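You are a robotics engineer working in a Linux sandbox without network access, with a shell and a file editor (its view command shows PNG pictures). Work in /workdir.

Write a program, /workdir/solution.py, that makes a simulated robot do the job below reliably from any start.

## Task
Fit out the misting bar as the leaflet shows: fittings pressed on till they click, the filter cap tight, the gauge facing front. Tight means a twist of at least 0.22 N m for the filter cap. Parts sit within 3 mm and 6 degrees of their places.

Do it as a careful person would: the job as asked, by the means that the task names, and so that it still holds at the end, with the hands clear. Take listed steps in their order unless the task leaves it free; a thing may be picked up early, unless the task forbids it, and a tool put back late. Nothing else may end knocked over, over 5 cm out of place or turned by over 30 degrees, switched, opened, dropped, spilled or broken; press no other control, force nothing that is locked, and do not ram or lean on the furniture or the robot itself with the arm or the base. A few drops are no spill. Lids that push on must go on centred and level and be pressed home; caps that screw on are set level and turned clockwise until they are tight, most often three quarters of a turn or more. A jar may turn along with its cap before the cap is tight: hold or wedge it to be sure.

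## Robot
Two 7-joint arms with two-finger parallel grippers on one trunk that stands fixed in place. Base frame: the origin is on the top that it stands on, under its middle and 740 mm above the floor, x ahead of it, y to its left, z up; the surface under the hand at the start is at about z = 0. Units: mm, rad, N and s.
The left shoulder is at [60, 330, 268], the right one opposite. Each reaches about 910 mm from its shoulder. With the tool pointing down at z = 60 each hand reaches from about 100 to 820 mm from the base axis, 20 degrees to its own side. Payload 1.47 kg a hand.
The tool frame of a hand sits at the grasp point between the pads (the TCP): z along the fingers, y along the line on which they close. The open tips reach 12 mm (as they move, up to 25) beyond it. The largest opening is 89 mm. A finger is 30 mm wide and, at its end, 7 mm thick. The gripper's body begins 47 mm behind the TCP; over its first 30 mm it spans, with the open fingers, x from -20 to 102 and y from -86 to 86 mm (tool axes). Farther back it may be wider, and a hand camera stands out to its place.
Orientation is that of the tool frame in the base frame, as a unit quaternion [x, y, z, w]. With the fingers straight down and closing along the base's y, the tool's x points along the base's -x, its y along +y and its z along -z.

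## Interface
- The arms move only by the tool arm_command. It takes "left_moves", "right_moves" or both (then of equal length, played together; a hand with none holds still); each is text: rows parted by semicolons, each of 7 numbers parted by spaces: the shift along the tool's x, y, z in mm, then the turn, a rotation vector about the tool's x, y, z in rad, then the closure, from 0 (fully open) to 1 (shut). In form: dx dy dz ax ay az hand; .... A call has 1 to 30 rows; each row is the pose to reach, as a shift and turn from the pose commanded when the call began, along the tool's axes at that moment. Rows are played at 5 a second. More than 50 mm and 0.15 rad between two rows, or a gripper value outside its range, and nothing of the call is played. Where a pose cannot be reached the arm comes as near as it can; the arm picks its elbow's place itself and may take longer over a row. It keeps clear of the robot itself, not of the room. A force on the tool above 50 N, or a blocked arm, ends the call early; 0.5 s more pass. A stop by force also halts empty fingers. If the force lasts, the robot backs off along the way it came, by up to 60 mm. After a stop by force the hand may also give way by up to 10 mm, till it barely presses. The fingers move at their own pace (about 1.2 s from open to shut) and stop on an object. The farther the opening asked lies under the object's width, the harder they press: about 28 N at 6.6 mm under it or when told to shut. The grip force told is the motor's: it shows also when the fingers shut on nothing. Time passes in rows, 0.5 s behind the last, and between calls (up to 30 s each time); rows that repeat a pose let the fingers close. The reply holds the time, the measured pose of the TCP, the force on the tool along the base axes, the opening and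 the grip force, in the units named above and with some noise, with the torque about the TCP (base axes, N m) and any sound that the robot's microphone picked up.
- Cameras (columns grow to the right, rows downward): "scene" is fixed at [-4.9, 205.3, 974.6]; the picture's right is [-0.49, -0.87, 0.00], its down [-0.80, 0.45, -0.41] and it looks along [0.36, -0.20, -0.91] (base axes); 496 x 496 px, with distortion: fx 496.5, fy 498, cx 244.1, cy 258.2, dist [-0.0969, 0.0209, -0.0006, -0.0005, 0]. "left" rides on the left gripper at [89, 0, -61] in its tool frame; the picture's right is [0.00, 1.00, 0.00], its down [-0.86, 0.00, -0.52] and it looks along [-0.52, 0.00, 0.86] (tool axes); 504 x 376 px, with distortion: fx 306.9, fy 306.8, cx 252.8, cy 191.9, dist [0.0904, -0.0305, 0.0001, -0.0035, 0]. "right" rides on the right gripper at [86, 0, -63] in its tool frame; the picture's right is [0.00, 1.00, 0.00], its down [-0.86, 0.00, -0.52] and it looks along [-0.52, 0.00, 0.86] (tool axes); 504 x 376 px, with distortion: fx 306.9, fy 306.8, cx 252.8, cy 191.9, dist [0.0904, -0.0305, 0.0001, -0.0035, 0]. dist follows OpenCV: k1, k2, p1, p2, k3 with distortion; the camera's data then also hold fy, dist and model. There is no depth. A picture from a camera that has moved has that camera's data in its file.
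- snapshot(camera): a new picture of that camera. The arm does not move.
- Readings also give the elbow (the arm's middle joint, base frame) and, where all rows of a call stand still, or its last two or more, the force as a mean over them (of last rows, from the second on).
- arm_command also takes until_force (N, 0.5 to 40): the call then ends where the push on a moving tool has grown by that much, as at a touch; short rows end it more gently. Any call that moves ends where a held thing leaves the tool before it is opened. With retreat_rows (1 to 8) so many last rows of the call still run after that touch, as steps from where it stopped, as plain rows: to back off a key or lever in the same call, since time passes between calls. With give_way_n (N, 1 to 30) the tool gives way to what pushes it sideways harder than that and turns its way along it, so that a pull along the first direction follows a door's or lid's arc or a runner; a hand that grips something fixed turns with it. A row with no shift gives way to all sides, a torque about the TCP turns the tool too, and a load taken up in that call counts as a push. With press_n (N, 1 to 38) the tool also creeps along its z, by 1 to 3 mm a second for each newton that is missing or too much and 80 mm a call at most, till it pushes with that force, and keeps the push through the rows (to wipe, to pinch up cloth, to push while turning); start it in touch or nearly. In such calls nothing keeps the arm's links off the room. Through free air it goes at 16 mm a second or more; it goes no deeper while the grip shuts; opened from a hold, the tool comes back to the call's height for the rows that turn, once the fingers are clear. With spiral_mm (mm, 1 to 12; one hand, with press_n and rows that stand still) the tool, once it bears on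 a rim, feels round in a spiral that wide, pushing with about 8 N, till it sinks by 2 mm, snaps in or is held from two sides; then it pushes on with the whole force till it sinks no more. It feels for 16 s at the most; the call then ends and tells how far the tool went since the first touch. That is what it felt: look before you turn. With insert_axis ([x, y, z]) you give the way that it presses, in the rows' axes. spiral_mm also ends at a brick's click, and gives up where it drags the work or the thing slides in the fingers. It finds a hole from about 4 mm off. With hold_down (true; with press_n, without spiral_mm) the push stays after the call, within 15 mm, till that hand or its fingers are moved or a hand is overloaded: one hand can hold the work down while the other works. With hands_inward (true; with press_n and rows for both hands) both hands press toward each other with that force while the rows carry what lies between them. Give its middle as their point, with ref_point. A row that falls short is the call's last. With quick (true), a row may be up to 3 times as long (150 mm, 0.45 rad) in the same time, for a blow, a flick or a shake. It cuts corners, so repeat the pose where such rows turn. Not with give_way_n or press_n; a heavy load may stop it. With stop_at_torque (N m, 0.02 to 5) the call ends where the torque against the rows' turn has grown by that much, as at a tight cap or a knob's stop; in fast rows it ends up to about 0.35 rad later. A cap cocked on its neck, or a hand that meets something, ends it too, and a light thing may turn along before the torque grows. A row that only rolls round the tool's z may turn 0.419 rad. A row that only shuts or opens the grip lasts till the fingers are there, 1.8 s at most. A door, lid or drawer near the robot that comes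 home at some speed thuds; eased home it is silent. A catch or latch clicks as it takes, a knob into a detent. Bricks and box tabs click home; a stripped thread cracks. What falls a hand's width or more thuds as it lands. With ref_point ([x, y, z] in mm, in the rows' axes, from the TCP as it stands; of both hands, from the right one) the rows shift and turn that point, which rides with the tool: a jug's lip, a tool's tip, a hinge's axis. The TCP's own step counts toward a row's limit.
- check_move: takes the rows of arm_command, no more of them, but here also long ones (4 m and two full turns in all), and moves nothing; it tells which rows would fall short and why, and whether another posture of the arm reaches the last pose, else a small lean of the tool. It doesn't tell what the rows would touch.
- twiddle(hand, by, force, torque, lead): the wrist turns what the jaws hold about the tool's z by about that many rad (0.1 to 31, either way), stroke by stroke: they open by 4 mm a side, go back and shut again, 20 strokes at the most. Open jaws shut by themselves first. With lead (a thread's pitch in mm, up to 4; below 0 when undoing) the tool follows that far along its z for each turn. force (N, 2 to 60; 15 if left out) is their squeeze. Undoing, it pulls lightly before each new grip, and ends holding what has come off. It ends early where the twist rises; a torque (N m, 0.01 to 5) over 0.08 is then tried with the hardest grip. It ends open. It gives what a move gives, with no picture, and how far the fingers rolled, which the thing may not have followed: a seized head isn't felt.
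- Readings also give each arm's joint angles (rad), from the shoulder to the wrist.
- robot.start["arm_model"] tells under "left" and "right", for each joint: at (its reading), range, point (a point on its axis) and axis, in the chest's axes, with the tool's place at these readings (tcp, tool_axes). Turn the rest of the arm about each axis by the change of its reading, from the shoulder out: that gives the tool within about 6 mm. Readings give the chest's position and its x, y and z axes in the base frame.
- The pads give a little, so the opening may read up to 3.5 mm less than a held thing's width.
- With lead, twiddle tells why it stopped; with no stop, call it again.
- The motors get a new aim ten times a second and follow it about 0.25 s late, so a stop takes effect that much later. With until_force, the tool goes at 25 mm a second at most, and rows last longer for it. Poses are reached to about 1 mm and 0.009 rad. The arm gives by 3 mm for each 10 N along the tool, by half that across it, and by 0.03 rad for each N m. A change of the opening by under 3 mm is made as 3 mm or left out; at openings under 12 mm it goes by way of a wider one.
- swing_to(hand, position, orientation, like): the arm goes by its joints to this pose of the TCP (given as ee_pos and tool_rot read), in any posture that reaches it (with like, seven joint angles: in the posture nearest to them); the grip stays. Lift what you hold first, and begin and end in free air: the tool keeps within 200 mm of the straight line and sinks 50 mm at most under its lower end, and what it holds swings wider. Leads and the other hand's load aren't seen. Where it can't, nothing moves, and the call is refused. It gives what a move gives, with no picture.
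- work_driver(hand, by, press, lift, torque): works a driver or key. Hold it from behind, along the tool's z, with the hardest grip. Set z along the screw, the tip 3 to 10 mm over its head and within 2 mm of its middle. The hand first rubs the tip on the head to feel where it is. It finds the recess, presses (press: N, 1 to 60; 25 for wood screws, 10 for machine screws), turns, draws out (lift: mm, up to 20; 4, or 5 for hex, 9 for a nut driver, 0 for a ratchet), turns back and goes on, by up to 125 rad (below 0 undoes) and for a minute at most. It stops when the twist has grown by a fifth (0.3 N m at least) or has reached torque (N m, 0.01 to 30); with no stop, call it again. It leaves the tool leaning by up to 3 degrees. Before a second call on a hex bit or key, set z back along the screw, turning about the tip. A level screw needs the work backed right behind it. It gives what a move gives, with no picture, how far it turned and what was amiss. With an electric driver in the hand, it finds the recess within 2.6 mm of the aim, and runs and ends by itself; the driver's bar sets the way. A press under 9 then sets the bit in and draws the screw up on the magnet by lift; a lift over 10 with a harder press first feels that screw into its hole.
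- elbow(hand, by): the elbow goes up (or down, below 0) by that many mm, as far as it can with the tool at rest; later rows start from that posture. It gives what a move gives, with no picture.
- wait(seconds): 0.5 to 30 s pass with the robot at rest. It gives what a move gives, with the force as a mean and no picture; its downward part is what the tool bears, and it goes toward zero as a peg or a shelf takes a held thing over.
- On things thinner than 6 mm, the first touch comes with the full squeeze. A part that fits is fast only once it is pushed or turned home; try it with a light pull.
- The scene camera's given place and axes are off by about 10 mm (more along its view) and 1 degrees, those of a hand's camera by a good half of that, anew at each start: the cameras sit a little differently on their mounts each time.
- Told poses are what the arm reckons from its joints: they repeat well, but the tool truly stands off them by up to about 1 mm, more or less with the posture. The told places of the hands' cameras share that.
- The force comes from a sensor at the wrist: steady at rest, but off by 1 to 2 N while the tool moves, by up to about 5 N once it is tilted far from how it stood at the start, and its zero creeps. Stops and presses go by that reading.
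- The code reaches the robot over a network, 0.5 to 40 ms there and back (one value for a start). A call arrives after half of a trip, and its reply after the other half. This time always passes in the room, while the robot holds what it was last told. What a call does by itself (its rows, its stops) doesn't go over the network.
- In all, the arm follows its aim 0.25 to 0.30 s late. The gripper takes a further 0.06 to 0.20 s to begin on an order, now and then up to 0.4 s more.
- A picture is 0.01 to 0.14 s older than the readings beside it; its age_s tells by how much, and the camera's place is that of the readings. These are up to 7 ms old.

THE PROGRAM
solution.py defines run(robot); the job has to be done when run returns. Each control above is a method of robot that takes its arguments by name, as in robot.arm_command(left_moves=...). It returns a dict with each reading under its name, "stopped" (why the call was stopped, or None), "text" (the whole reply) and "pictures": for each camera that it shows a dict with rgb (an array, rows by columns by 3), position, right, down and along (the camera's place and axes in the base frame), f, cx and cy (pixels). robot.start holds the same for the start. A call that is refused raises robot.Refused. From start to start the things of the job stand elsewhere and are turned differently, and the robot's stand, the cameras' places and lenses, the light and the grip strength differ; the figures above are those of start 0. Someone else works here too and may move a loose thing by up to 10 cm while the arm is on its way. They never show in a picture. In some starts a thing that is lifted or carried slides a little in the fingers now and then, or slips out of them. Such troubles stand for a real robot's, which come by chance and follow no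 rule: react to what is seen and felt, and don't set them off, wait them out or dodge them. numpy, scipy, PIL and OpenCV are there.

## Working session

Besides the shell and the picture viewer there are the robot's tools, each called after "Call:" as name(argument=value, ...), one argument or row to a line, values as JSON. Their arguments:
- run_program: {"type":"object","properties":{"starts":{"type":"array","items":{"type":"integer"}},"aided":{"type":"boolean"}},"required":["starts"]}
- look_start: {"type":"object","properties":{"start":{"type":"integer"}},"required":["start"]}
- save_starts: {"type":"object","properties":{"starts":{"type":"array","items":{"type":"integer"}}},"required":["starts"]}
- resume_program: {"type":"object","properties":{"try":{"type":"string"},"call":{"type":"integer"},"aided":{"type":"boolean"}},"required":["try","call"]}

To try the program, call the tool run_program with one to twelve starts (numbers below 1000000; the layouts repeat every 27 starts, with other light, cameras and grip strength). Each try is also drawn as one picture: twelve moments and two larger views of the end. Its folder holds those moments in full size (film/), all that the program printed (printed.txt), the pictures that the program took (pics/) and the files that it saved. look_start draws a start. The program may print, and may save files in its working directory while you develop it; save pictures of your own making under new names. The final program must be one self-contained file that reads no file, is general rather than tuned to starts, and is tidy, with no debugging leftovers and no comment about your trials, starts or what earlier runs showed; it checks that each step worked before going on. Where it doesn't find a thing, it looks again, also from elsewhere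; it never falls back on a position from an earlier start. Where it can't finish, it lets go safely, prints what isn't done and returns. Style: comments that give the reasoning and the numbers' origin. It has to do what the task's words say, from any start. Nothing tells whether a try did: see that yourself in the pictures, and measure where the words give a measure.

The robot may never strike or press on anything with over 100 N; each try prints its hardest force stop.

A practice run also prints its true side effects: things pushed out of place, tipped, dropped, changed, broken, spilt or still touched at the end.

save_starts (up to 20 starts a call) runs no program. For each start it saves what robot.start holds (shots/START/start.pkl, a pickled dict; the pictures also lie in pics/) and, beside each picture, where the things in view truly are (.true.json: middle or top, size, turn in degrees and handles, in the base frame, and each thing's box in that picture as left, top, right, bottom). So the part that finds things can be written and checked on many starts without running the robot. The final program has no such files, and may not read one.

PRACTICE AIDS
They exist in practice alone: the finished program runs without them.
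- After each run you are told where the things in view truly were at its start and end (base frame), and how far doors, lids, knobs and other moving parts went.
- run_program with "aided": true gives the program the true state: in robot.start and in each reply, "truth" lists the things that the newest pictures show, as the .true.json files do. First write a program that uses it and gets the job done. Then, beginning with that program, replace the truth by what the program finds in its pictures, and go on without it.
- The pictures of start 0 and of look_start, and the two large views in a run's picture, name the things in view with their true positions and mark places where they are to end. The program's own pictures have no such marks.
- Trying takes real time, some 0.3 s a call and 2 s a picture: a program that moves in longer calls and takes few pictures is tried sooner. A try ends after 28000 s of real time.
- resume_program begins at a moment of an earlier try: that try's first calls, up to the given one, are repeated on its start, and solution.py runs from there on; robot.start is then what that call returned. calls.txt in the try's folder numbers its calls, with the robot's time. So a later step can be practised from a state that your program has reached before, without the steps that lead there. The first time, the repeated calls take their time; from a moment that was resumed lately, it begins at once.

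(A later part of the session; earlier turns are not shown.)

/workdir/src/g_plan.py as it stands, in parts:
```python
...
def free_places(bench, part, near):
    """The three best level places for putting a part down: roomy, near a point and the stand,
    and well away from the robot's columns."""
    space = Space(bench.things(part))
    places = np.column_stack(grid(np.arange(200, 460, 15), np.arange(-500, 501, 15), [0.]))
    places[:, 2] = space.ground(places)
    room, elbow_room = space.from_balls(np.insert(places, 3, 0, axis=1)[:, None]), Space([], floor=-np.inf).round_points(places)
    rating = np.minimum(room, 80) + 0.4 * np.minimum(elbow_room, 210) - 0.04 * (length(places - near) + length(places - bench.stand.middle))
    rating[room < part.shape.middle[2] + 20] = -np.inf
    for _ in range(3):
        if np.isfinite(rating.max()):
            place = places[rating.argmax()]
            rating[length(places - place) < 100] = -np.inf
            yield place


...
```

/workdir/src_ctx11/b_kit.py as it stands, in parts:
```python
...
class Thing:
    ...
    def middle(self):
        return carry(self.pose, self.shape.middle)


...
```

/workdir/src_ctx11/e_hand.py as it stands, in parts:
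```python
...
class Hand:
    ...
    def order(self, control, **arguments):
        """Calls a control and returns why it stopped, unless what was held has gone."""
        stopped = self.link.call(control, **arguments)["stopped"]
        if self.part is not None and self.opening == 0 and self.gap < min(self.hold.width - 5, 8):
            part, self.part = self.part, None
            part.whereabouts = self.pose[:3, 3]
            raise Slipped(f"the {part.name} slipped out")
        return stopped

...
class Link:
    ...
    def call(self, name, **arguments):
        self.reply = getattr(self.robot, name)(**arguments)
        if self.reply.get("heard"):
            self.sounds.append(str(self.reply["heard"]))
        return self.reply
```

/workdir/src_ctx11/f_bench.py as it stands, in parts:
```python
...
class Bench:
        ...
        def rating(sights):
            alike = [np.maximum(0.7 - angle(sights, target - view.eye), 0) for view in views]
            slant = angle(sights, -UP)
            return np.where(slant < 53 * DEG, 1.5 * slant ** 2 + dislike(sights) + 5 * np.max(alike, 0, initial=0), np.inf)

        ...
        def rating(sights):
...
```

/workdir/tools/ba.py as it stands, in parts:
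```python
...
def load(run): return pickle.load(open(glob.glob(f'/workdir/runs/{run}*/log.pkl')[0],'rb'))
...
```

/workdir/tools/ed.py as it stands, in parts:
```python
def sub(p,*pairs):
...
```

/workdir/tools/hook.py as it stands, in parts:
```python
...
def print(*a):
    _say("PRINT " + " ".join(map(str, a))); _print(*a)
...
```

```bash
cd /workdir && cp -r src src_ctx12 && cat > /tmp/e.py <<'E'
exec(open('tools/ed.py').read())
sub('e_hand.py',('''        stopped = self.link.call(control, **arguments)["stopped"]
        if self.part is not None and self.opening == 0 and''','''        stopped = self.link.call(control, **arguments)["stopped"]
        if "left the tool" in str(stopped):  # the fingers tell whether it has, once they are at rest
            self.link.call("wait", seconds=1.0)
        if self.part is not None and self.opening == 0 and'''))
sub('g_plan.py',('''    and well away from the robot's columns."""''','''    well away from the robot's columns, and not far out, where a part could roll off the table."""'''),
('''    rating[room < part.shape.middle[2] + 20] = -np.inf''','''    rating -= 0.15 * np.maximum(np.abs(places[:, 1]) - 300, 0)
    rating[room < part.shape.middle[2] + 20] = -np.inf'''))
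E
python3 /tmp/e.py && tools/build.sh dev
python3 -c "
for s in range(1100,1135): print(s,s%27,end='; ')"
```

```text
2641 solution.py
1100 20; 1101 21; 1102 22; 1103 23; 1104 24; 1105 25; 1106 26; 1107 0; 1108 1; 1109 2; 1110 3; 1111 4; 1112 5; 1113 6; 1114 7; 1115 8; 1116 9; 1117 10; 1118 11; 1119 12; 1120 13; 1121 14; 1122 15; 1123 16; 1124 17; 1125 18; 1126 19; 1127 20; 1128 21; 1129 22; 1130 23; 1131 24; 1132 25; 1133 26; 1134 0; 
```

Call:
run_program(
  starts=[1101,1102,1103,1104,1105,1106,1107,1108,1109,1110,1111,1113],
  aided=true,
)

```text
start 1101: the program ran to its end; ended at 1775 s after 957 calls; force stops 1, the hardest at 50 N; side effects: none; picture: runs/045_start1101/film.png
truly, at the start (base frame, mm): misting bar stand middle [252.0, -115.0, 37.0], turned -88.0 degrees; filter screen middle [209.0, -384.0, 34.0], turned 126.0 degrees; red riser pipe middle [477.0, 248.0, 10.0], turned -131.0 degrees; red mist nozzle middle [338.0, 262.0, 18.0], turned 22.0 degrees; yellow riser pipe middle [390.0, 190.0, 61.0], turned -90.0 degrees; yellow mist nozzle middle [273.0, 248.0, 18.0], turned 138.0 degrees; green riser pipe middle [390.0, 250.0, 74.0], turned -90.0 degrees; green mist nozzle middle [413.0, 38.0, 9.0], turned 160.0 degrees; filter cap middle [343.0, -444.0, 22.0], turned -38.0 degrees; pressure gauge middle [440.0, -449.0, 17.0], turned 151.0 degrees; end stopper middle [351.0, -322.0, 20.0], turned 163.0 degrees; tap grip middle [400.0, 84.0, 15.0], turned -63.0 degrees; leaflet middle [558.0, -106.0, 133.0], turned -88.0 degrees; ware board middle [310.0, 190.0, 13.0], turned -90.0 degrees; ware board middle [310.0, -390.0, 13.0], turned -90.0 degrees
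truly, at the end (base frame, mm): misting bar stand middle [251.0, -114.0, 37.0], turned -88.0 degrees; red riser pipe middle [290.0, -203.0, 75.0], turned -81.0 degrees; red mist nozzle middle [290.0, -203.0, 119.0], turned -72.0 degrees; yellow riser pipe middle [288.0, -133.0, 88.0], turned 0.0 degrees; yellow mist nozzle middle [288.0, -133.0, 144.0], turned -34.0 degrees; green riser pipe middle [286.0, -63.0, 100.0], turned 40.0 degrees; green mist nozzle middle [286.0, -63.0, 169.0], turned -53.0 degrees; filter cap middle [216.0, -140.0, 76.0], turned 73.0 degrees; pressure gauge middle [218.0, -215.0, 73.0], turned -89.0 degrees; end stopper middle [284.0, 7.0, 56.0], turned 2.0 degrees; tap grip middle [214.0, -60.0, 55.0], turned -29.0 degrees
coupling: the coupling slipped out
coupling: the coupling is nowhere to be seen
coupling: the coupling is nowhere to be seen
coupling: the coupling is nowhere to be seen
Not done: coupling

start 1102: the program ran to its end; ended at 1850 s after 935 calls; force stops 0; side effects: none; picture: runs/045_start1102/film.png
truly, at the start (base frame, mm): misting bar stand middle [273.0, 276.0, 37.0], turned 179.0 degrees; filter screen middle [381.0, -193.0, 34.0], turned 21.0 degrees; red riser pipe middle [199.0, 374.0, 17.0], turned -36.0 degrees; red mist nozzle middle [336.0, 506.0, 18.0], turned 30.0 degrees; yellow riser pipe middle [390.0, 490.0, 61.0], turned -90.0 degrees; yellow mist nozzle middle [354.0, 372.0, 9.0], turned -62.0 degrees; green riser pipe middle [390.0, 550.0, 74.0], turned -90.0 degrees; green mist nozzle middle [134.0, 442.0, 9.0], turned -2.0 degrees; pressure gauge middle [374.0, -142.0, 47.0], turned -87.0 degrees; tap grip middle [323.0, 450.0, 17.0], turned -127.0 degrees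; hose coupling middle [240.0, 535.0, 36.0], turned -90.0 degrees; tea towel middle [283.0, -354.0, 18.0], its own corners [[276.0, -341.0, 1.0], [230.0, -446.0, 5.0], [239.0, -439.0, 14.0], [391.0, -278.0, 1.0]], 30% lying open
truly, at the end (base frame, mm): misting bar stand middle [273.0, 276.0, 37.0], turned 179.0 degrees; red riser pipe middle [183.0, 242.0, 75.0], turned -64.0 degrees; red mist nozzle middle [183.0, 242.0, 120.0], turned -101.0 degrees; yellow riser pipe middle [253.0, 240.0, 88.0], turned 54.0 degrees; yellow mist nozzle middle [253.0, 240.0, 145.0], turned -114.0 degrees; green riser pipe middle [323.0, 239.0, 100.0], turned 27.0 degrees; green mist nozzle middle [323.0, 239.0, 169.0], turned -74.0 degrees; filter cap middle [249.0, 312.0, 76.0], turned 131.0 degrees; pressure gauge middle [174.0, 314.0, 73.0], turned 179.0 degrees; end stopper middle [393.0, 237.0, 56.0], turned 81.0 degrees; tap grip middle [329.0, 311.0, 55.0], turned 119.0 degrees; hose coupling middle [394.0, 310.0, 71.0], turned 90.0 degrees
green nozzle: the fingers don't get down to the green nozzle
gauge: the gauge's dial can't be made out
The misting bar is fitted out.

start 1103: the program ran to its end; ended at 1656 s after 800 calls; force stops 0; side effects: none; picture: runs/045_start1103/film.png
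truly, at the start (base frame, mm): misting bar stand middle [230.0, -5.0, 37.0], turned 7.0 degrees; filter screen middle [206.0, -230.0, 34.0], turned 38.0 degrees; red riser pipe middle [206.0, 347.0, 19.0], turned 9.0 degrees; red mist nozzle middle [414.0, 171.0, 9.0], turned -22.0 degrees; yellow riser pipe middle [383.0, 289.0, 61.0], turned -86.0 degrees; yellow mist nozzle middle [192.0, 286.0, 18.0], turned 68.0 degrees; green riser pipe middle [379.0, 348.0, 74.0], turned -86.0 degrees; green mist nozzle middle [344.0, 217.0, 18.0], turned -168.0 degrees; filter cap middle [296.0, -313.0, 22.0], turned 155.0 degrees; pressure gauge middle [412.0, -341.0, 14.0], turned -157.0 degrees; end stopper middle [252.0, -230.0, 20.0], turned 82.0 degrees; tap grip middle [259.0, 271.0, 17.0], turned -13.0 degrees; hose coupling middle [251.0, 349.0, 21.0], turned -110.0 degrees; leaflet middle [553.0, 22.0, 133.0], turned -92.0 degrees; ware board middle [303.0, 283.0, 13.0], turned -86.0 degrees; ware board middle [285.0, -286.0, 13.0], turned -99.0 degrees
truly, at the end (base frame, mm): misting bar stand middle [230.0, -6.0, 37.0], turned 6.0 degrees; red riser pipe middle [315.0, 40.0, 75.0], turned 42.0 degrees; red mist nozzle middle [315.0, 40.0, 119.0], turned 42.0 degrees; yellow riser pipe middle [246.0, 32.0, 88.0], turned -164.0 degrees; yellow mist nozzle middle [246.0, 32.0, 145.0], turned -1.0 degrees; filter cap middle [259.0, -39.0, 76.0], turned 10.0 degrees; pressure gauge middle [333.0, -30.0, 73.0], turned 7.0 degrees
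The misting bar is fitted out.

start 1104: the program ran to its end; ended at 1531 s after 745 calls; force stops 1, the hardest at 50 N; side effects: none; picture: runs/045_start1104/film.png
truly, at the start (base frame, mm): misting bar stand middle [272.0, -11.0, 37.0], turned -93.0 degrees; filter screen middle [339.0, -270.0, 34.0], turned 140.0 degrees; red riser pipe middle [145.0, 251.0, 10.0], turned -19.0 degrees; red mist nozzle middle [379.0, 137.0, 9.0], turned -70.0 degrees; yellow riser pipe middle [390.0, 290.0, 61.0], turned -90.0 degrees; yellow mist nozzle middle [421.0, 163.0, 9.0], turned -175.0 degrees; green riser pipe middle [390.0, 350.0, 74.0], turned -90.0 degrees; green mist nozzle middle [265.0, 290.0, 18.0], turned 160.0 degrees; filter cap middle [342.0, -353.0, 22.0], turned -22.0 degrees; pressure gauge middle [396.0, -356.0, 47.0], turned -91.0 degrees; end stopper middle [222.0, -349.0, 20.0], turned -153.0 degrees; tap grip middle [348.0, 229.0, 17.0], turned -141.0 degrees; hose coupling middle [224.0, 312.0, 21.0], turned -90.0 degrees; ware board middle [310.0, 290.0, 13.0], turned -90.0 degrees; leaflet middle [567.0, -75.0, 133.0], turned -93.0 degrees; ware board middle [317.0, -310.0, 13.0], turned -91.0 degrees
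truly, at the end (base frame, mm): misting bar stand middle [271.0, -13.0, 37.0], turned -92.0 degrees; red riser pipe middle [303.0, -104.0, 75.0], turned -95.0 degrees; red mist nozzle middle [303.0, -104.0, 120.0], turned -55.0 degrees; yellow riser pipe middle [306.0, -34.0, 88.0], turned 38.0 degrees; yellow mist nozzle middle [306.0, -34.0, 144.0], turned -83.0 degrees; green riser pipe middle [309.0, 36.0, 100.0], turned 96.0 degrees; green mist nozzle middle [309.0, 36.0, 170.0], turned -99.0 degrees; filter cap middle [234.0, -36.0, 76.0], turned 24.0 degrees; pressure gauge middle [231.0, -111.0, 73.0], turned -92.0 degrees; end stopper middle [311.0, 106.0, 56.0], turned -68.0 degrees; tap grip middle [237.0, 44.0, 55.0], turned -91.0 degrees; hose coupling middle [239.0, 109.0, 71.0], turned -119.0 degrees
stopper: no longer in place: stopper
The misting bar is fitted out.

start 1105: the program ran to its end; ended at 1488 s after 756 calls; force stops 1, the hardest at 50 N; side effects: none; picture: runs/045_start1105/film.png
truly, at the start (base frame, mm): misting bar stand middle [256.0, -15.0, 37.0], turned 36.0 degrees; filter screen middle [229.0, -380.0, 34.0], turned 76.0 degrees; red riser pipe middle [321.0, 316.0, 19.0], turned 151.0 degrees; red mist nozzle middle [363.0, 162.0, 9.0], turned -33.0 degrees; yellow riser pipe middle [390.0, 290.0, 61.0], turned -90.0 degrees; yellow mist nozzle middle [434.0, 300.0, 14.0], turned -32.0 degrees; green riser pipe middle [390.0, 350.0, 74.0], turned -90.0 degrees; green mist nozzle middle [416.0, 195.0, 18.0], turned 24.0 degrees; filter cap middle [321.0, -355.0, 22.0], turned 175.0 degrees; pressure gauge middle [436.0, -353.0, 19.0], turned -99.0 degrees; end stopper middle [317.0,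 -272.0, 20.0], turned 73.0 degrees; tap grip middle [353.0, 212.0, 17.0], turned 101.0 degrees; hose coupling middle [270.0, 331.0, 21.0], turned -62.0 degrees; ware board middle [310.0, 290.0, 13.0], turned -90.0 degrees; leaflet middle [563.0, 11.0, 133.0], turned -87.0 degrees; ware board middle [299.0, -303.0, 13.0], turned -83.0 degrees
truly, at the end (base frame, mm): misting bar stand middle [256.0, -15.0, 37.0], turned 36.0 degrees; red riser pipe middle [308.0, 66.0, 75.0], turned 51.0 degrees; red mist nozzle middle [308.0, 66.0, 119.0], turned 70.0 degrees; yellow riser pipe middle [251.0, 26.0, 88.0], turned -150.0 degrees; yellow mist nozzle middle [251.0, 26.0, 145.0], turned -31.0 degrees; green riser pipe middle [194.0, -15.0, 100.0], turned -155.0 degrees; green mist nozzle middle [194.0, -15.0, 170.0], turned 64.0 degrees; filter cap middle [297.0, -30.0, 76.0], turned -7.0 degrees; pressure gauge middle [358.0, 14.0, 73.0], turned 36.0 degrees; end stopper middle [137.0, -56.0, 56.0], turned -80.0 degrees; tap grip middle [232.0, -76.0, 55.0], turned -145.0 degrees; hose coupling middle [179.0, -114.0, 71.0], turned -29.0 degrees
The misting bar is fitted out.

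start 1106: the program ran to its end; ended at 1538 s after 795 calls; force stops 1, the hardest at 50 N; side effects: none; picture: runs/045_start1106/film.png
truly, at the start (base frame, mm): misting bar stand middle [232.0, -20.0, 37.0], turned 35.0 degrees; red riser pipe middle [260.0, 253.0, 19.0], turned 171.0 degrees; red mist nozzle middle [412.0, 152.0, 9.0], turned -49.0 degrees; yellow riser pipe middle [381.0, 294.0, 61.0], turned -89.0 degrees; yellow mist nozzle middle [337.0, 334.0, 18.0], turned 158.0 degrees; green riser pipe middle [380.0, 354.0, 74.0], turned -89.0 degrees; green mist nozzle middle [262.0, 324.0, 18.0], turned -127.0 degrees; filter cap middle [307.0, -326.0, 22.0], turned -87.0 degrees; pressure gauge middle [387.0, -321.0, 47.0], turned -87.0 degrees; end stopper middle [294.0, -240.0, 20.0], turned -13.0 degrees; tap grip middle [175.0, 310.0, 15.0], turned 57.0 degrees; hose coupling middle [215.0, 222.0, 21.0], turned 120.0 degrees; leaflet middle [571.0, -9.0, 133.0], turned -88.0 degrees; ware board middle [301.0, 293.0, 13.0], turned -89.0 degrees; ware board middle [304.0, -281.0, 13.0], turned -87.0 degrees
truly, at the end (base frame, mm): misting bar stand middle [232.0, -20.0, 37.0], turned 35.0 degrees; red riser pipe middle [285.0, 61.0, 75.0], turned 77.0 degrees; red mist nozzle middle [285.0, 61.0, 119.0], turned 39.0 degrees; yellow riser pipe middle [227.0, 21.0, 88.0], turned 64.0 degrees; yellow mist nozzle middle [227.0, 21.0, 144.0], turned 75.0 degrees; green riser pipe middle [170.0, -19.0, 100.0], turned -135.0 degrees; green mist nozzle middle [170.0, -19.0, 169.0], turned 59.0 degrees; filter cap middle [273.0, -35.0, 76.0], turned 128.0 degrees; pressure gauge middle [334.0, 8.0, 73.0], turned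 35.0 degrees; end stopper middle [113.0, -60.0, 56.0], turned -23.0 degrees; tap grip middle [207.0, -81.0, 55.0], turned -22.0 degrees; hose coupling middle [154.0, -118.0, 71.0], turned -18.0 degrees
tap: no longer in place: tap
The misting bar is fitted out.

start 1107: the program ran to its end; ended at 1489 s after 755 calls; force stops 0; side effects: none; picture: runs/045_start1107/film.png
truly, at the start (base frame, mm): misting bar stand middle [277.0, -33.0, 37.0], turned 179.0 degrees; filter screen middle [267.0, -199.0, 34.0], turned 42.0 degrees; red riser pipe middle [332.0, 173.0, 14.0], turned -149.0 degrees; red mist nozzle middle [323.0, 242.0, 18.0], turned -90.0 degrees; yellow riser pipe middle [390.0, 290.0, 61.0], turned -90.0 degrees; yellow mist nozzle middle [467.0, 238.0, 9.0], turned 13.0 degrees; green riser pipe middle [390.0, 350.0, 74.0], turned -90.0 degrees; green mist nozzle middle [317.0, 316.0, 18.0], turned 132.0 degrees; filter cap middle [300.0, -348.0, 22.0], turned -96.0 degrees; pressure gauge middle [379.0, -357.0, 47.0], turned -96.0 degrees; end stopper middle [224.0, -357.0, 20.0], turned -29.0 degrees; tap grip middle [415.0, 152.0, 8.0], turned -116.0 degrees; hose coupling middle [173.0, 258.0, 13.0], turned -177.0 degrees; leaflet middle [568.0, -20.0, 133.0], turned -85.0 degrees; ware board middle [310.0, 290.0, 13.0], turned -90.0 degrees; ware board middle [305.0, -303.0, 13.0], turned -96.0 degrees
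truly, at the end (base frame, mm): misting bar stand middle [277.0, -33.0, 37.0], turned 179.0 degrees; red riser pipe middle [186.0, -67.0, 75.0], turned 154.0 degrees; red mist nozzle middle [187.0, -67.0, 120.0], turned 83.0 degrees; yellow riser pipe middle [256.0, -68.0, 88.0], turned -172.0 degrees; yellow mist nozzle middle [256.0, -68.0, 144.0], turned 3.0 degrees; green riser pipe middle [326.0, -70.0, 100.0], turned 22.0 degrees; green mist nozzle middle [326.0, -70.0, 170.0], turned 172.0 degrees; filter cap middle [253.0, 4.0, 76.0], turned -105.0 degrees; pressure gauge middle [178.0, 5.0, 73.0], turned 179.0 degrees; end stopper middle [396.0, -71.0, 56.0], turned 102.0 degrees; tap grip middle [333.0, 2.0, 55.0], turned -60.0 degrees; hose coupling middle [398.0, 1.0, 71.0], turned -42.0 degrees
The misting bar is fitted out.

start 1108: the program ran to its end; ended at 1609 s after 836 calls; force stops 1, the hardest at 50 N; side effects: none; picture: runs/045_start1108/film.png
truly, at the start (base frame, mm): misting bar stand middle [268.0, 6.0, 37.0], turned -22.0 degrees; filter screen middle [330.0, -179.0, 34.0], turned -81.0 degrees; red riser pipe middle [327.0, 214.0, 18.0], turned 20.0 degrees; red mist nozzle middle [232.0, 240.0, 18.0], turned 86.0 degrees; yellow riser pipe middle [371.0, 303.0, 61.0], turned -84.0 degrees; yellow mist nozzle middle [400.0, 208.0, 18.0], turned -19.0 degrees; green riser pipe middle [365.0, 362.0, 74.0], turned -84.0 degrees; green mist nozzle middle [442.0, 295.0, 9.0], turned -121.0 degrees; filter cap middle [314.0, -350.0, 22.0], turned 31.0 degrees; pressure gauge middle [409.0, -338.0, 19.0], turned 114.0 degrees; end stopper middle [252.0, -248.0, 20.0], turned -152.0 degrees; hose coupling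 middle [334.0, 265.0, 21.0], turned 67.0 degrees; leaflet middle [552.0, 23.0, 133.0], turned -89.0 degrees; ware board middle [292.0, 294.0, 13.0], turned -84.0 degrees; ware board middle [308.0, -265.0, 13.0], turned -91.0 degrees
truly, at the end (base frame, mm): misting bar stand middle [268.0, 6.0, 37.0], turned -22.0 degrees; red riser pipe middle [365.0, 5.0, 75.0], turned 49.0 degrees; red mist nozzle middle [365.0, 5.0, 120.0], turned 30.0 degrees; yellow riser pipe middle [300.0, 32.0, 88.0], turned -103.0 degrees; yellow mist nozzle middle [300.0, 32.0, 145.0], turned 61.0 degrees; green riser pipe middle [236.0, 58.0, 100.0], turned -158.0 degrees; green mist nozzle middle [236.0, 58.0, 170.0], turned 164.0 degrees; filter cap middle [278.0, -37.0, 76.0], turned -160.0 degrees; pressure gauge middle [347.0, -65.0, 73.0], turned -22.0 degrees; end stopper middle [171.0, 85.0, 56.0], turned 79.0 degrees; tap grip middle [204.0, -7.0, 55.0], turned 97.0 degrees; hose coupling middle [144.0, 18.0, 71.0], turned -72.0 degrees
The misting bar is fitted out.

start 1109: the program ran to its end; ended at 1507 s after 770 calls; force stops 0; side effects: none; picture: runs/045_start1109/film.png
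truly, at the start (base frame, mm): misting bar stand middle [244.0, -23.0, 37.0], turned 155.0 degrees; filter screen middle [212.0, -236.0, 34.0], turned -85.0 degrees; red riser pipe middle [347.0, 344.0, 19.0], turned -125.0 degrees; red mist nozzle middle [254.0, 333.0, 18.0], turned -77.0 degrees; yellow riser pipe middle [390.0, 290.0, 61.0], turned -90.0 degrees; yellow mist nozzle middle [312.0, 292.0, 18.0], turned 119.0 degrees; green riser pipe middle [390.0, 350.0, 74.0], turned -90.0 degrees; green mist nozzle middle [367.0, 165.0, 9.0], turned -28.0 degrees; filter cap middle [301.0, -336.0, 22.0], turned -97.0 degrees; pressure gauge middle [403.0, -354.0, 45.0], turned -63.0 degrees; end stopper middle [215.0, -411.0, 11.0], turned -2.0 degrees; tap grip middle [330.0, 224.0, 17.0], turned 78.0 degrees; hose coupling middle [167.0, 310.0, 13.0], turned -134.0 degrees; leaflet middle [568.0, -93.0, 133.0], turned -95.0 degrees; ware board middle [310.0, 290.0, 13.0], turned -90.0 degrees
truly, at the end (base frame, mm): misting bar stand middle [244.0, -23.0, 37.0], turned 155.0 degrees; red riser pipe middle [147.0, -19.0, 75.0], turned 58.0 degrees; red mist nozzle middle [147.0, -18.0, 120.0], turned 48.0 degrees; yellow riser pipe middle [210.0, -48.0, 88.0], turned 180.0 degrees; yellow mist nozzle middle [210.0, -48.0, 145.0], turned 179.0 degrees; green riser pipe middle [274.0, -77.0, 100.0], turned -131.0 degrees; green mist nozzle middle [274.0, -77.0, 170.0], turned -66.0 degrees; filter cap middle [236.0, 20.0, 76.0], turned -111.0 degrees; pressure gauge middle [168.0, 51.0, 73.0], turned 155.0 degrees; end stopper middle [338.0, -106.0, 56.0], turned 49.0 degrees; tap grip middle [309.0, -13.0, 55.0], turned -83.0 degrees; hose coupling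 middle [368.0, -40.0, 71.0], turned 67.0 degrees
red nozzle: no longer in place: red nozzle
The misting bar is fitted out.

start 1110: the program ran to its end; ended at 1563 s after 807 calls; force stops 0; side effects: none; picture: runs/045_start1110/film.png
truly, at the start (base frame, mm): misting bar stand middle [270.0, 61.0, 37.0], turned 168.0 degrees; filter screen middle [391.0, -179.0, 25.0], turned 47.0 degrees; red riser pipe middle [457.0, 203.0, 10.0], turned -29.0 degrees; red mist nozzle middle [322.0, 239.0, 18.0], turned 131.0 degrees; yellow riser pipe middle [390.0, 290.0, 61.0], turned -90.0 degrees; yellow mist nozzle middle [228.0, 328.0, 18.0], turned 120.0 degrees; green riser pipe middle [390.0, 350.0, 74.0], turned -90.0 degrees; green mist nozzle middle [301.0, 326.0, 18.0], turned 126.0 degrees; filter cap middle [284.0, -311.0, 22.0], turned 14.0 degrees; pressure gauge middle [441.0, -324.0, 13.0], turned -148.0 degrees; end stopper middle [228.0, -379.0, 20.0], turned 113.0 degrees; tap grip middle [224.0, 200.0, 17.0], turned -177.0 degrees; hose coupling middle [166.0, 338.0, 13.0], turned 158.0 degrees; leaflet middle [570.0, -7.0, 133.0], turned -94.0 degrees; ware board middle [310.0, 290.0, 13.0], turned -90.0 degrees; ware board middle [301.0, -295.0, 13.0], turned -88.0 degrees
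truly, at the end (base frame, mm): misting bar stand middle [270.0, 61.0, 37.0], turned 168.0 degrees; red riser pipe middle [175.0, 45.0, 75.0], turned 152.0 degrees; red mist nozzle middle [175.0, 45.0, 119.0], turned 46.0 degrees; yellow riser pipe middle [243.0, 30.0, 88.0], turned -138.0 degrees; yellow mist nozzle middle [243.0, 30.0, 144.0], turned 165.0 degrees; green riser pipe middle [312.0, 16.0, 100.0], turned 172.0 degrees; green mist nozzle middle [312.0, 16.0, 169.0], turned -164.0 degrees; filter cap middle [254.0, 102.0, 76.0], turned 0.0 degrees; pressure gauge middle [180.0, 118.0, 73.0], turned 168.0 degrees; end stopper middle [380.0, 1.0, 56.0], turned -124.0 degrees; tap grip middle [332.0, 85.0, 55.0], turned -17.0 degrees; hose coupling middle [395.0, 71.0, 72.0], turned -45.0 degrees
The misting bar is fitted out.

start 1111: the program ran to its end; ended at 1653 s after 797 calls; force stops 0; side effects: none; picture: runs/045_start1111/film.png
truly, at the start (base frame, mm): misting bar stand middle [227.0, -35.0, 37.0], turned -17.0 degrees; filter screen middle [320.0, -211.0, 34.0], turned 136.0 degrees; red riser pipe middle [308.0, 232.0, 19.0], turned 135.0 degrees; red mist nozzle middle [349.0, 208.0, 18.0], turned 78.0 degrees; yellow riser pipe middle [390.0, 290.0, 61.0], turned -90.0 degrees; yellow mist nozzle middle [171.0, 256.0, 9.0], turned -163.0 degrees; green riser pipe middle [390.0, 350.0, 74.0], turned -90.0 degrees; green mist nozzle middle [267.0, 229.0, 18.0], turned -49.0 degrees; filter cap middle [312.0, -344.0, 22.0], turned -89.0 degrees; pressure gauge middle [440.0, -328.0, 17.0], turned 167.0 degrees; end stopper middle [176.0, -172.0, 11.0], turned -17.0 degrees; tap grip middle [278.0, 338.0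, 17.0], turned 98.0 degrees; hose coupling middle [387.0, 138.0, 14.0], turned -51.0 degrees; ware board middle [310.0, 290.0, 13.0], turned -90.0 degrees; leaflet middle [585.0, -68.0, 133.0], turned -90.0 degrees; ware board middle [311.0, -299.0, 13.0], turned -89.0 degrees
truly, at the end (base frame, mm): misting bar stand middle [226.0, -34.0, 37.0], turned -17.0 degrees; red riser pipe middle [323.0, -27.0, 75.0], turned 40.0 degrees; red mist nozzle middle [323.0, -27.0, 120.0], turned -58.0 degrees; yellow riser pipe middle [256.0, -6.0, 88.0], turned 74.0 degrees; yellow mist nozzle middle [256.0, -6.0, 144.0], turned -56.0 degrees; green riser pipe middle [189.0, 15.0, 100.0], turned 42.0 degrees; green mist nozzle middle [189.0, 15.0, 169.0], turned 35.0 degrees; filter cap middle [239.0, -76.0, 76.0], turned 38.0 degrees; pressure gauge middle [311.0, -98.0, 73.0], turned -18.0 degrees; end stopper middle [123.0, 36.0, 56.0], turned 53.0 degrees; tap grip middle [163.0, -52.0, 55.0], turned 164.0 degrees; hose coupling middle [101.0, -32.0, 71.0], turned -35.0 degrees
The misting bar is fitted out.

start 1113: the program ran to its end; ended at 1735 s after 865 calls; force stops 0; side effects: none; picture: runs/045_start1113/film.png
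truly, at the start (base frame, mm): misting bar stand middle [235.0, -12.0, 37.0], turned -3.0 degrees; filter screen middle [457.0, -368.0, 11.0], turned -91.0 degrees; red riser pipe middle [325.0, 299.0, 19.0], turned -97.0 degrees; red mist nozzle middle [437.0, 301.0, 16.0], turned 29.0 degrees; yellow riser pipe middle [395.0, 296.0, 61.0], turned -91.0 degrees; yellow mist nozzle middle [337.0, 240.0, 18.0], turned -112.0 degrees; green riser pipe middle [396.0, 356.0, 74.0], turned -91.0 degrees; filter cap middle [312.0, -354.0, 22.0], turned -91.0 degrees; pressure gauge middle [392.0, -355.0, 47.0], turned -91.0 degrees; end stopper middle [187.0, -181.0, 11.0], turned 127.0 degrees; hose coupling middle [349.0, 169.0, 13.0], turned -77.0 degrees; leaflet middle [562.0, -3.0, 133.0], turned -87.0 degrees; ware board middle [315.0, 298.0, 13.0], turned -91.0 degrees; ware board middle [312.0, -309.0, 13.0], turned -91.0 degrees
truly, at the end (base frame, mm): misting bar stand middle [235.0, -12.0, 37.0], turned -3.0 degrees; red riser pipe middle [327.0, 19.0, 75.0], turned 92.0 degrees; red mist nozzle middle [327.0, 19.0, 120.0], turned 77.0 degrees; yellow riser pipe middle [257.0, 23.0, 88.0], turned 68.0 degrees; yellow mist nozzle middle [257.0, 23.0, 145.0], turned -29.0 degrees; green riser pipe middle [187.0, 27.0, 100.0], turned -173.0 degrees; green mist nozzle middle [187.0, 27.0, 170.0], turned -131.0 degrees; filter cap middle [258.0, -49.0, 76.0], turned -178.0 degrees; pressure gauge middle [333.0, -53.0, 73.0], turned -3.0 degrees; end stopper middle [117.0, 30.0, 56.0], turned 157.0 degrees; tap grip middle [178.0, -45.0, 55.0], turned 55.0 degrees; hose coupling middle [113.0, -41.0, 71.0], turned -101.0 degrees
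green nozzle: the fingers did not close on the green nozzle as planned
The misting bar is fitted out.
```

```bash
cd /workdir && mkdir -p data/045 && cp -r runs/045_start1101 runs/045_start1102 data/045/ && for d in runs/045_*; do n=$(basename $d); mkdir -p data/states/$n; cp $d/{states.pkl,log.pkl,trace.txt} data/states/$n/; done; awk '/fit_out\(coupling/{p=1} p{print} /Lost/{if(p){exit}}' runs/045_start1101/trace.txt | sed -E 's/ q\[[^]]*\]//; s/ c +[0-9]+ +/ /' | cut -c1-170 | head -70
```

```text
 644 t1205.5 fit_out(coupling)
 644 t1205.5 mount(coupling)
 644 t1205.5 take(coupling, <l c5.1 phi60 lean31d w26 o32 h2.2>)
 645 t1208.0 . swing l n1  p[164.4 114.3 235.1] f[0.2 -0.2 0.7] tz0.00 g0.0
 646 t1209.4 . arm_c l n1  p[164.6 114.3 235.0] f[0.0 -0.2 0.6] tz-0.01 g32.0
 647 t1209.4 . snapshot #105 left
 647 t1209.4 still_there(., stand, 0.00)
 647 t1209.4 still_there -> True err[1.1 0.1] yaw-0.3 at[252 -114 93]
 647 t1209.4 still_there(., coupling, 0.30)
 647 t1209.4 still_there -> True err[0.9 0.2 -0.2] tilt 90.0/90 at[167 107 13]
 648 t1216.2 . arm_c l n7 {'until_force': 6.0} p[164.9 114.9 82.1] f[0.0 -0.3 1.1] tz0.00 g32.0
 649 t1216.2 . snapshot #106 left
 649 t1216.2 still_there(., stand, 0.00)
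 649 t1216.2 still_there -> True err[1.1 0.1] yaw-0.3 at[252 -114 93]
 649 t1216.2 still_there(., coupling, 0.30)
 649 t1216.2 still_there -> True err[1.0 -0.3 -0.2] tilt 90.0/90 at[167 107 13]
 650 t1217.5 . arm_c l n1 {'until_force': 6.0} p[164.2 114.1 66.8] f[-0.2 -0.2 1.0] tz-0.03 g32.0
 651 t1220.3 . arm_c l n11 {'until_force': 4} p[164.2 114.0 36.4] f[0.1 -0.3 0.8] tz-0.01 g32.0
 652 t1221.4 . arm_c l n1  p[164.0 114.3 37.1] f[-0.6 0.7 3.3] tz0.00 g25.5
 653 t1222.8 . arm_c l n4  p[163.9 114.7 66.8] f[0.1 0.2 0.1] tz-0.01 g25.5
 654 t1224.4 . arm_c l n5  p[163.6 114.6 247.5] f[0.2 0.1 -0.6] tz0.00 g25.2
 654 t1224.4 insert(coupling)
 654 t1224.4 bring_over(., 82.00, stand)
 655 t1224.4 !! swing_to refused: it found no way there; nothing moved
 656 t1226.8 . arm_c l n15  p[118.3 96.6 207.7] f[-0.2 0.9 0.8] tz0.02 g0.0 STOP stopped in row 10 (left hand): the held thing left the tool; the commanded pose is now th
 657 t1228.3 . wait r n1 {'seconds': 1.0} p[-185.5 -444.5 343.4] f[0.9 -0.6 0.9] tz0.11 g0.0
 657 t1228.3 bring_over XX Slipped: the coupling slipped out
 657 t1228.3 insert XX Slipped: the coupling slipped out
 657 t1228.3 mount XX Slipped: the coupling slipped out
 657 t1228.3 PRINT coupling: the coupling slipped out
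 657 t1228.3 recover(coupling, .)
 657 t1228.3 free_hand()
 658 t1229.1 . arm_c l n1  p[118.2 97.1 217.6] f[-0.9 0.4 0.6] tz-0.04 g0.0
 659 t1229.8 . arm_c l n1  p[118.5 96.8 235.6] f[-0.6 0.3 0.5] tz-0.04 g0.0
 659 t1229.8 catch_up(())
 659 t1229.8 find(coupling)
 660 t1231.6 . swing l n1  p[166.8 51.4 254.5] f[-0.4 0.0 0.7] tz-0.02 g0.0
 661 t1231.6 . snapshot #107 left
 662 t1233.6 . swing l n1  p[31.8 109.3 237.1] f[0.0 -0.9 0.5] tz0.04 g0.0
 663 t1233.6 . snapshot #108 left
 664 t1237.0 . swing l n1  p[206.0 137.1 237.1] f[-0.1 0.0 0.8] tz-0.01 g0.0
 665 t1237.0 . snapshot #109 left
 665 t1237.0 spot((.,.,.), coupling, [118.3 96.6 207.6], 230.00)
 665 t1237.0 spot -> False
 666 t1239.0 . swing l n1  p[263.3 160.0 272.0] f[-0.5 -0.5 1.0] tz0.02 g0.0
 667 t1239.0 . snapshot #110 left
 668 t1241.1 . swing l n1  p[262.1 4.9 223.9] f[0.4 -0.7 1.0] tz0.05 g0.0
 669 t1241.1 . snapshot #111 left
 670 t1243.8 . swing l n1  p[328.3 314.1 224.0] f[-0.2 0.0 0.8] tz-0.01 g0.0
 671 t1243.8 . snapshot #112 left
 671 t1243.8 spot((.,.,.), coupling, [300.0 150.0 0.0], 230.00)
 671 t1243.8 spot -> False
 672 t1245.3 . swing l n1  p[359.2 420.8 422.5] f[-0.4 -0.2 0.7] tz-0.01 g0.0
 673 t1247.5 . swing l n1  p[80.2 623.1 373.3] f[-0.1 -0.5 0.7] tz0.00 g0.0
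 674 t1249.7 . swing l n1  p[-185.2 444.2 343.2] f[0.3 -0.6 1.1] tz0.06 g0.0
 675 t1252.1 . swing r n1  p[162.9 -579.7 293.1] f[0.6 -0.6 0.8] tz0.02 g0.0
 676 t1254.2 . swing r n1  p[330.6 -247.6 251.8] f[0.5 -0.2 0.6] tz-0.07 g0.0
 677 t1254.2 . snapshot #113 right
 678 t1256.2 . swing r n1  p[304.4 -17.8 238.0] f[0.8 0.1 1.1] tz-0.10 g0.0
 679 t1256.2 . snapshot #114 right
 680 t1258.2 . swing r n1  p[427.2 -104.8 224.0] f[0.7 0.0 1.0] tz-0.11 g0.0
 681 t1258.2 . snapshot #115 right
 681 t1258.2 spot((.,.,.), coupling, [300.0 -150.0 0.0], 230.00)
 681 t1258.2 spot -> False
 682 t1261.7 . swing r n1  p[232.6 -637.6 287.4] f[0.7 -0.1 0.6] tz-0.03 g0.0
 683 t1264.9 . swing r n1  p[-185.3 -444.9 342.8] f[0.9 -0.4 0.9] tz0.09 g0.0
 684 t1267.2 . swing l n1  p[120.1 617.6 372.8] f[0.0 0.3 0.8] tz0.00 g0.0
 685 t1269.5 . swing l n1  p[372.1 337.7 421.7] f[0.1 -0.2 1.0] tz-0.02 g0.0
 686 t1270.8 . swing l n1  p[336.1 397.5 271.3] f[-0.1 0.2 1.0] tz-0.02 g0.0
 687 t1270.8 . snapshot #116 left
```

View /workdir/runs/045_start1101/film.png

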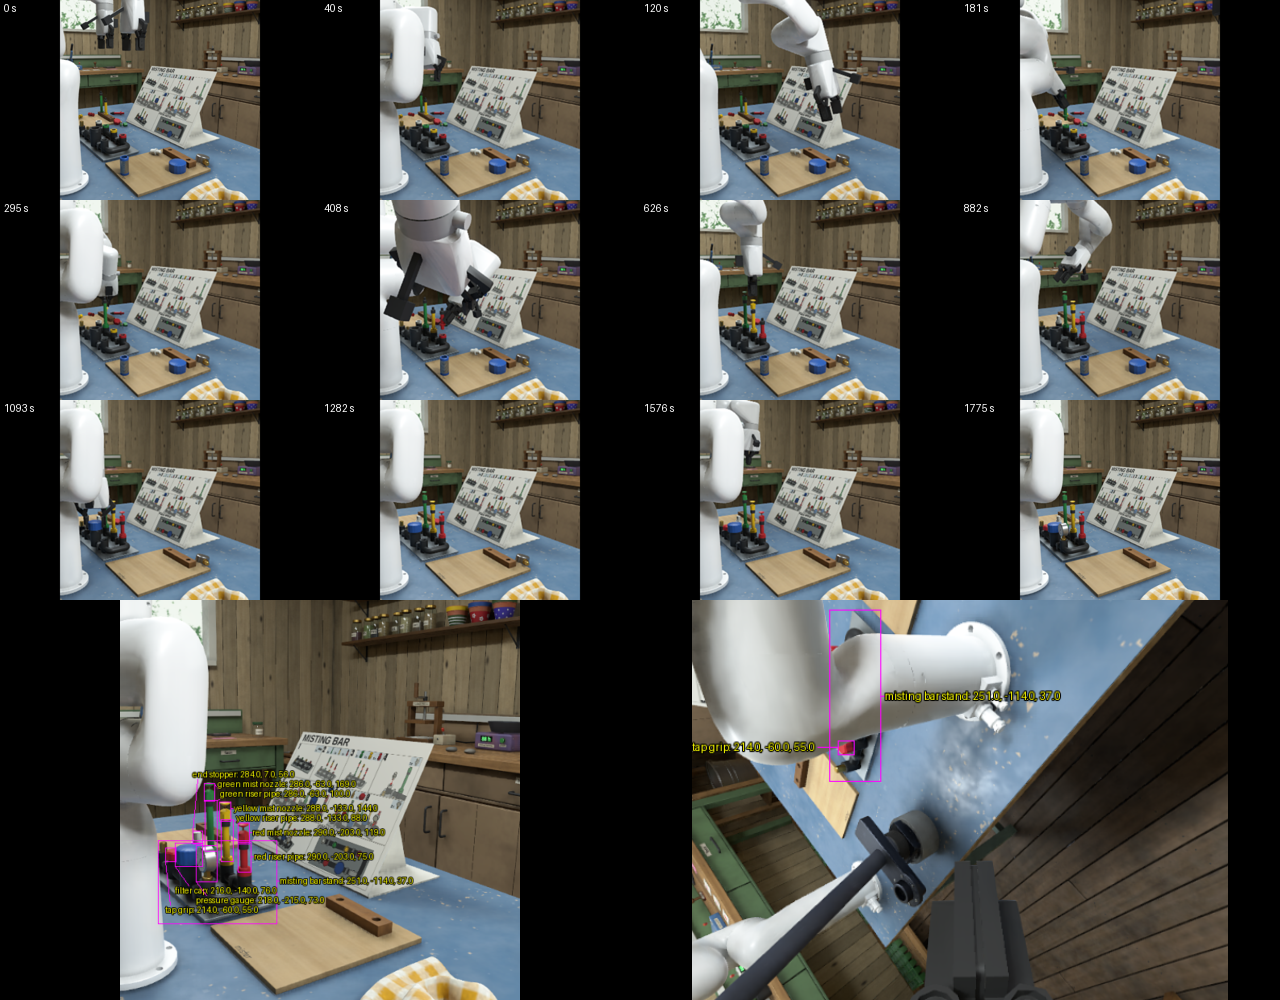

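```bash
cd /workdir && cat tools/pics.py; python3 - <<'E'
import pickle
st,log=pickle.load(open('runs/045_start1101/log.pkl','rb'))
n=0
for i,(name,k,r) in enumerate(log):
    if name=='snapshot': n+=1
    if i>650 and not isinstance(r,str):
        tr=r.get('truth') or []
        tr=tr.get('things',[]) if isinstance(tr,dict) else tr
        for t in tr:
            if 'coupling' in t['name'] and name=='snapshot': print(i,n,t['centre'],t.get('tilt'),t.get('box'))
print(log[655][2]['text'][:900])
E
```

```text
"""pics.py RUNDIR cols scale n1 n2 ... (snapshot numbers) -> view/a.png"""
import sys,glob,os,cv2,numpy as np
run=sys.argv[1]; run=run if run.startswith('/') or os.path.isdir(run) else glob.glob(f'/workdir/runs/{run}*')[0]
fs=sorted((f for f in glob.glob(run+'/pics/*.png') if not os.path.basename(f).startswith('000_')),key=lambda f:int(os.path.basename(f).split('_')[0]))
cols,sc=int(sys.argv[2]),float(sys.argv[3]); ims=[]
for n in sys.argv[4:]:
    im=cv2.resize(cv2.imread(fs[int(n)-1])[::-1,::-1],None,fx=sc,fy=sc,interpolation=cv2.INTER_CUBIC); cv2.putText(im,n,(5,20),0,.6,(255,0,255),2); ims.append(im)
while len(ims)%cols: ims.append(0*ims[0])
cv2.imwrite('/workdir/view/a.png',np.vstack([np.hstack(ims[i:i+cols]) for i in range(0,len(ims),cols)]))
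660 107 [24.0, 96.0, 13.0] 90 None
662 108 [24.0, 96.0, 13.0] 90 None
664 109 [24.0, 96.0, 13.0] 90 None
668 111 [24.0, 96.0, 13.0] 90 None
698 121 [24.0, 96.0, 13.0] 90 None
701 122 [24.0, 96.0, 13.0] 90 None
703 123 [24.0, 96.0, 13.0] 90 None
706 124 [24.0, 96.0, 13.0] 90 None
710 126 [24.0, 96.0, 13.0] 90 None
712 127 [24.0, 96.0, 13.0] 90 None
717 129 [24.0, 96.0, 13.0] 90 None
742 137 [24.0, 96.0, 13.0] 90 None
744 138 [24.0, 96.0, 13.0] 90 None
746 139 [24.0, 96.0, 13.0] 90 None
753 140 [24.0, 96.0, 13.0] 90 None
755 141 [24.0, 96.0, 13.0] 90 None
757 142 [24.0, 96.0, 13.0] 90 None
762 143 [24.0, 96.0, 13.0] 90 None
764 144 [24.0, 96.0, 13.0] 90 None
766 145 [24.0, 96.0, 13.0] 90 None
775 148 [24.0, 96.0, 13.0] 90 None
780 149 [24.0, 96.0, 13.0] 90 None
782 150 [24.0, 96.0, 13.0] 90 None
784 151 [24.0, 96.0, 13.0] 90 None
791 152 [24.0, 96.0, 13.0] 90 None
793 153 [24.0, 96.0, 13.0] 90 None
801 154 [24.0, 96.0, 13.0] 90 None
803 155 [24.0, 96.0, 13.0] 90 None
806 156 [24.0, 96.0, 13.0] 90 None
832 160 [24.0, 96.0, 13.0] 90 None
835 161 [24.0, 96.0, 13.0] 90 None
849 162 [24.0, 96.0, 13.0] 90 None
866 163 [24.0, 96.0, 13.0] 90 None
868 164 [24.0, 96.0, 13.0] 90 None
875 165 [24.0, 96.0, 13.0] 90 None
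877 166 [24.0, 96.0, 13.0] 90 None
884 167 [24.0, 96.0, 13.0] 90 None
886 168 [24.0, 96.0, 13.0] 90 None
888 169 [24.0, 96.0, 13.0] 90 None
891 170 [24.0, 96.0, 13.0] 90 None
893 171 [24.0, 96.0, 13.0] 90 None
901 172 [24.0, 96.0, 13.0] 90 None
903 173 [24.0, 96.0, 13.0] 90 None
907 174 [24.0, 96.0, 13.0] 90 None
922 177 [24.0, 96.0, 13.0] 90 None
929 178 [24.0, 96.0, 13.0] 90 None
942 179 [24.0, 96.0, 13.0] 90 None
t: 1226.8
left_ee_pos: [118.3, 96.6, 207.7]
left_tool_rot: [-0.553, 0.793, 0.212, -0.139]
left_contact_force: [-0.2, 0.9, 0.8]
left_wrist_torque: [-0.13, -0.14, 0.02]
left_finger_gap: 0.0
left_gripper_force: 20.7
left_joint angles: [1.349, -0.469, -0.291, 2.536, 0.206, 1.45, -0.874]
left_elbow: [55.1, 419.1, 551.9]
right_ee_pos: [-185.5, -444.5, 343.4]
right_tool_rot: [-0.539, 0.767, -0.061, 0.342]
right_contact_force: [1.0, -0.6, 0.9]
right_wrist_torque: [0.05, 0.17, 0.11]
right_finger_gap: 0.0
right_gripper_force: 22.7
right_joint angles: [-2.62, -0.101, -0.08, 1.85, -0.003, 2.1, -0.782]
right_elbow: [38.0, -338.1, 565.1]
left joints allow a turn about the tool's z of: [3.491, -4.189]
chest position: [0.1, 0.1, 268.0]
chest axes: [[1.0, 0.0, 0.0], [0.0, 1.0, 0.0], [0.0, 0.0, 1.0]]
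heard: thud
stops so far: 1, the hardest at 50 N
stopped in row 10 (left hand): the held thing left the to
```

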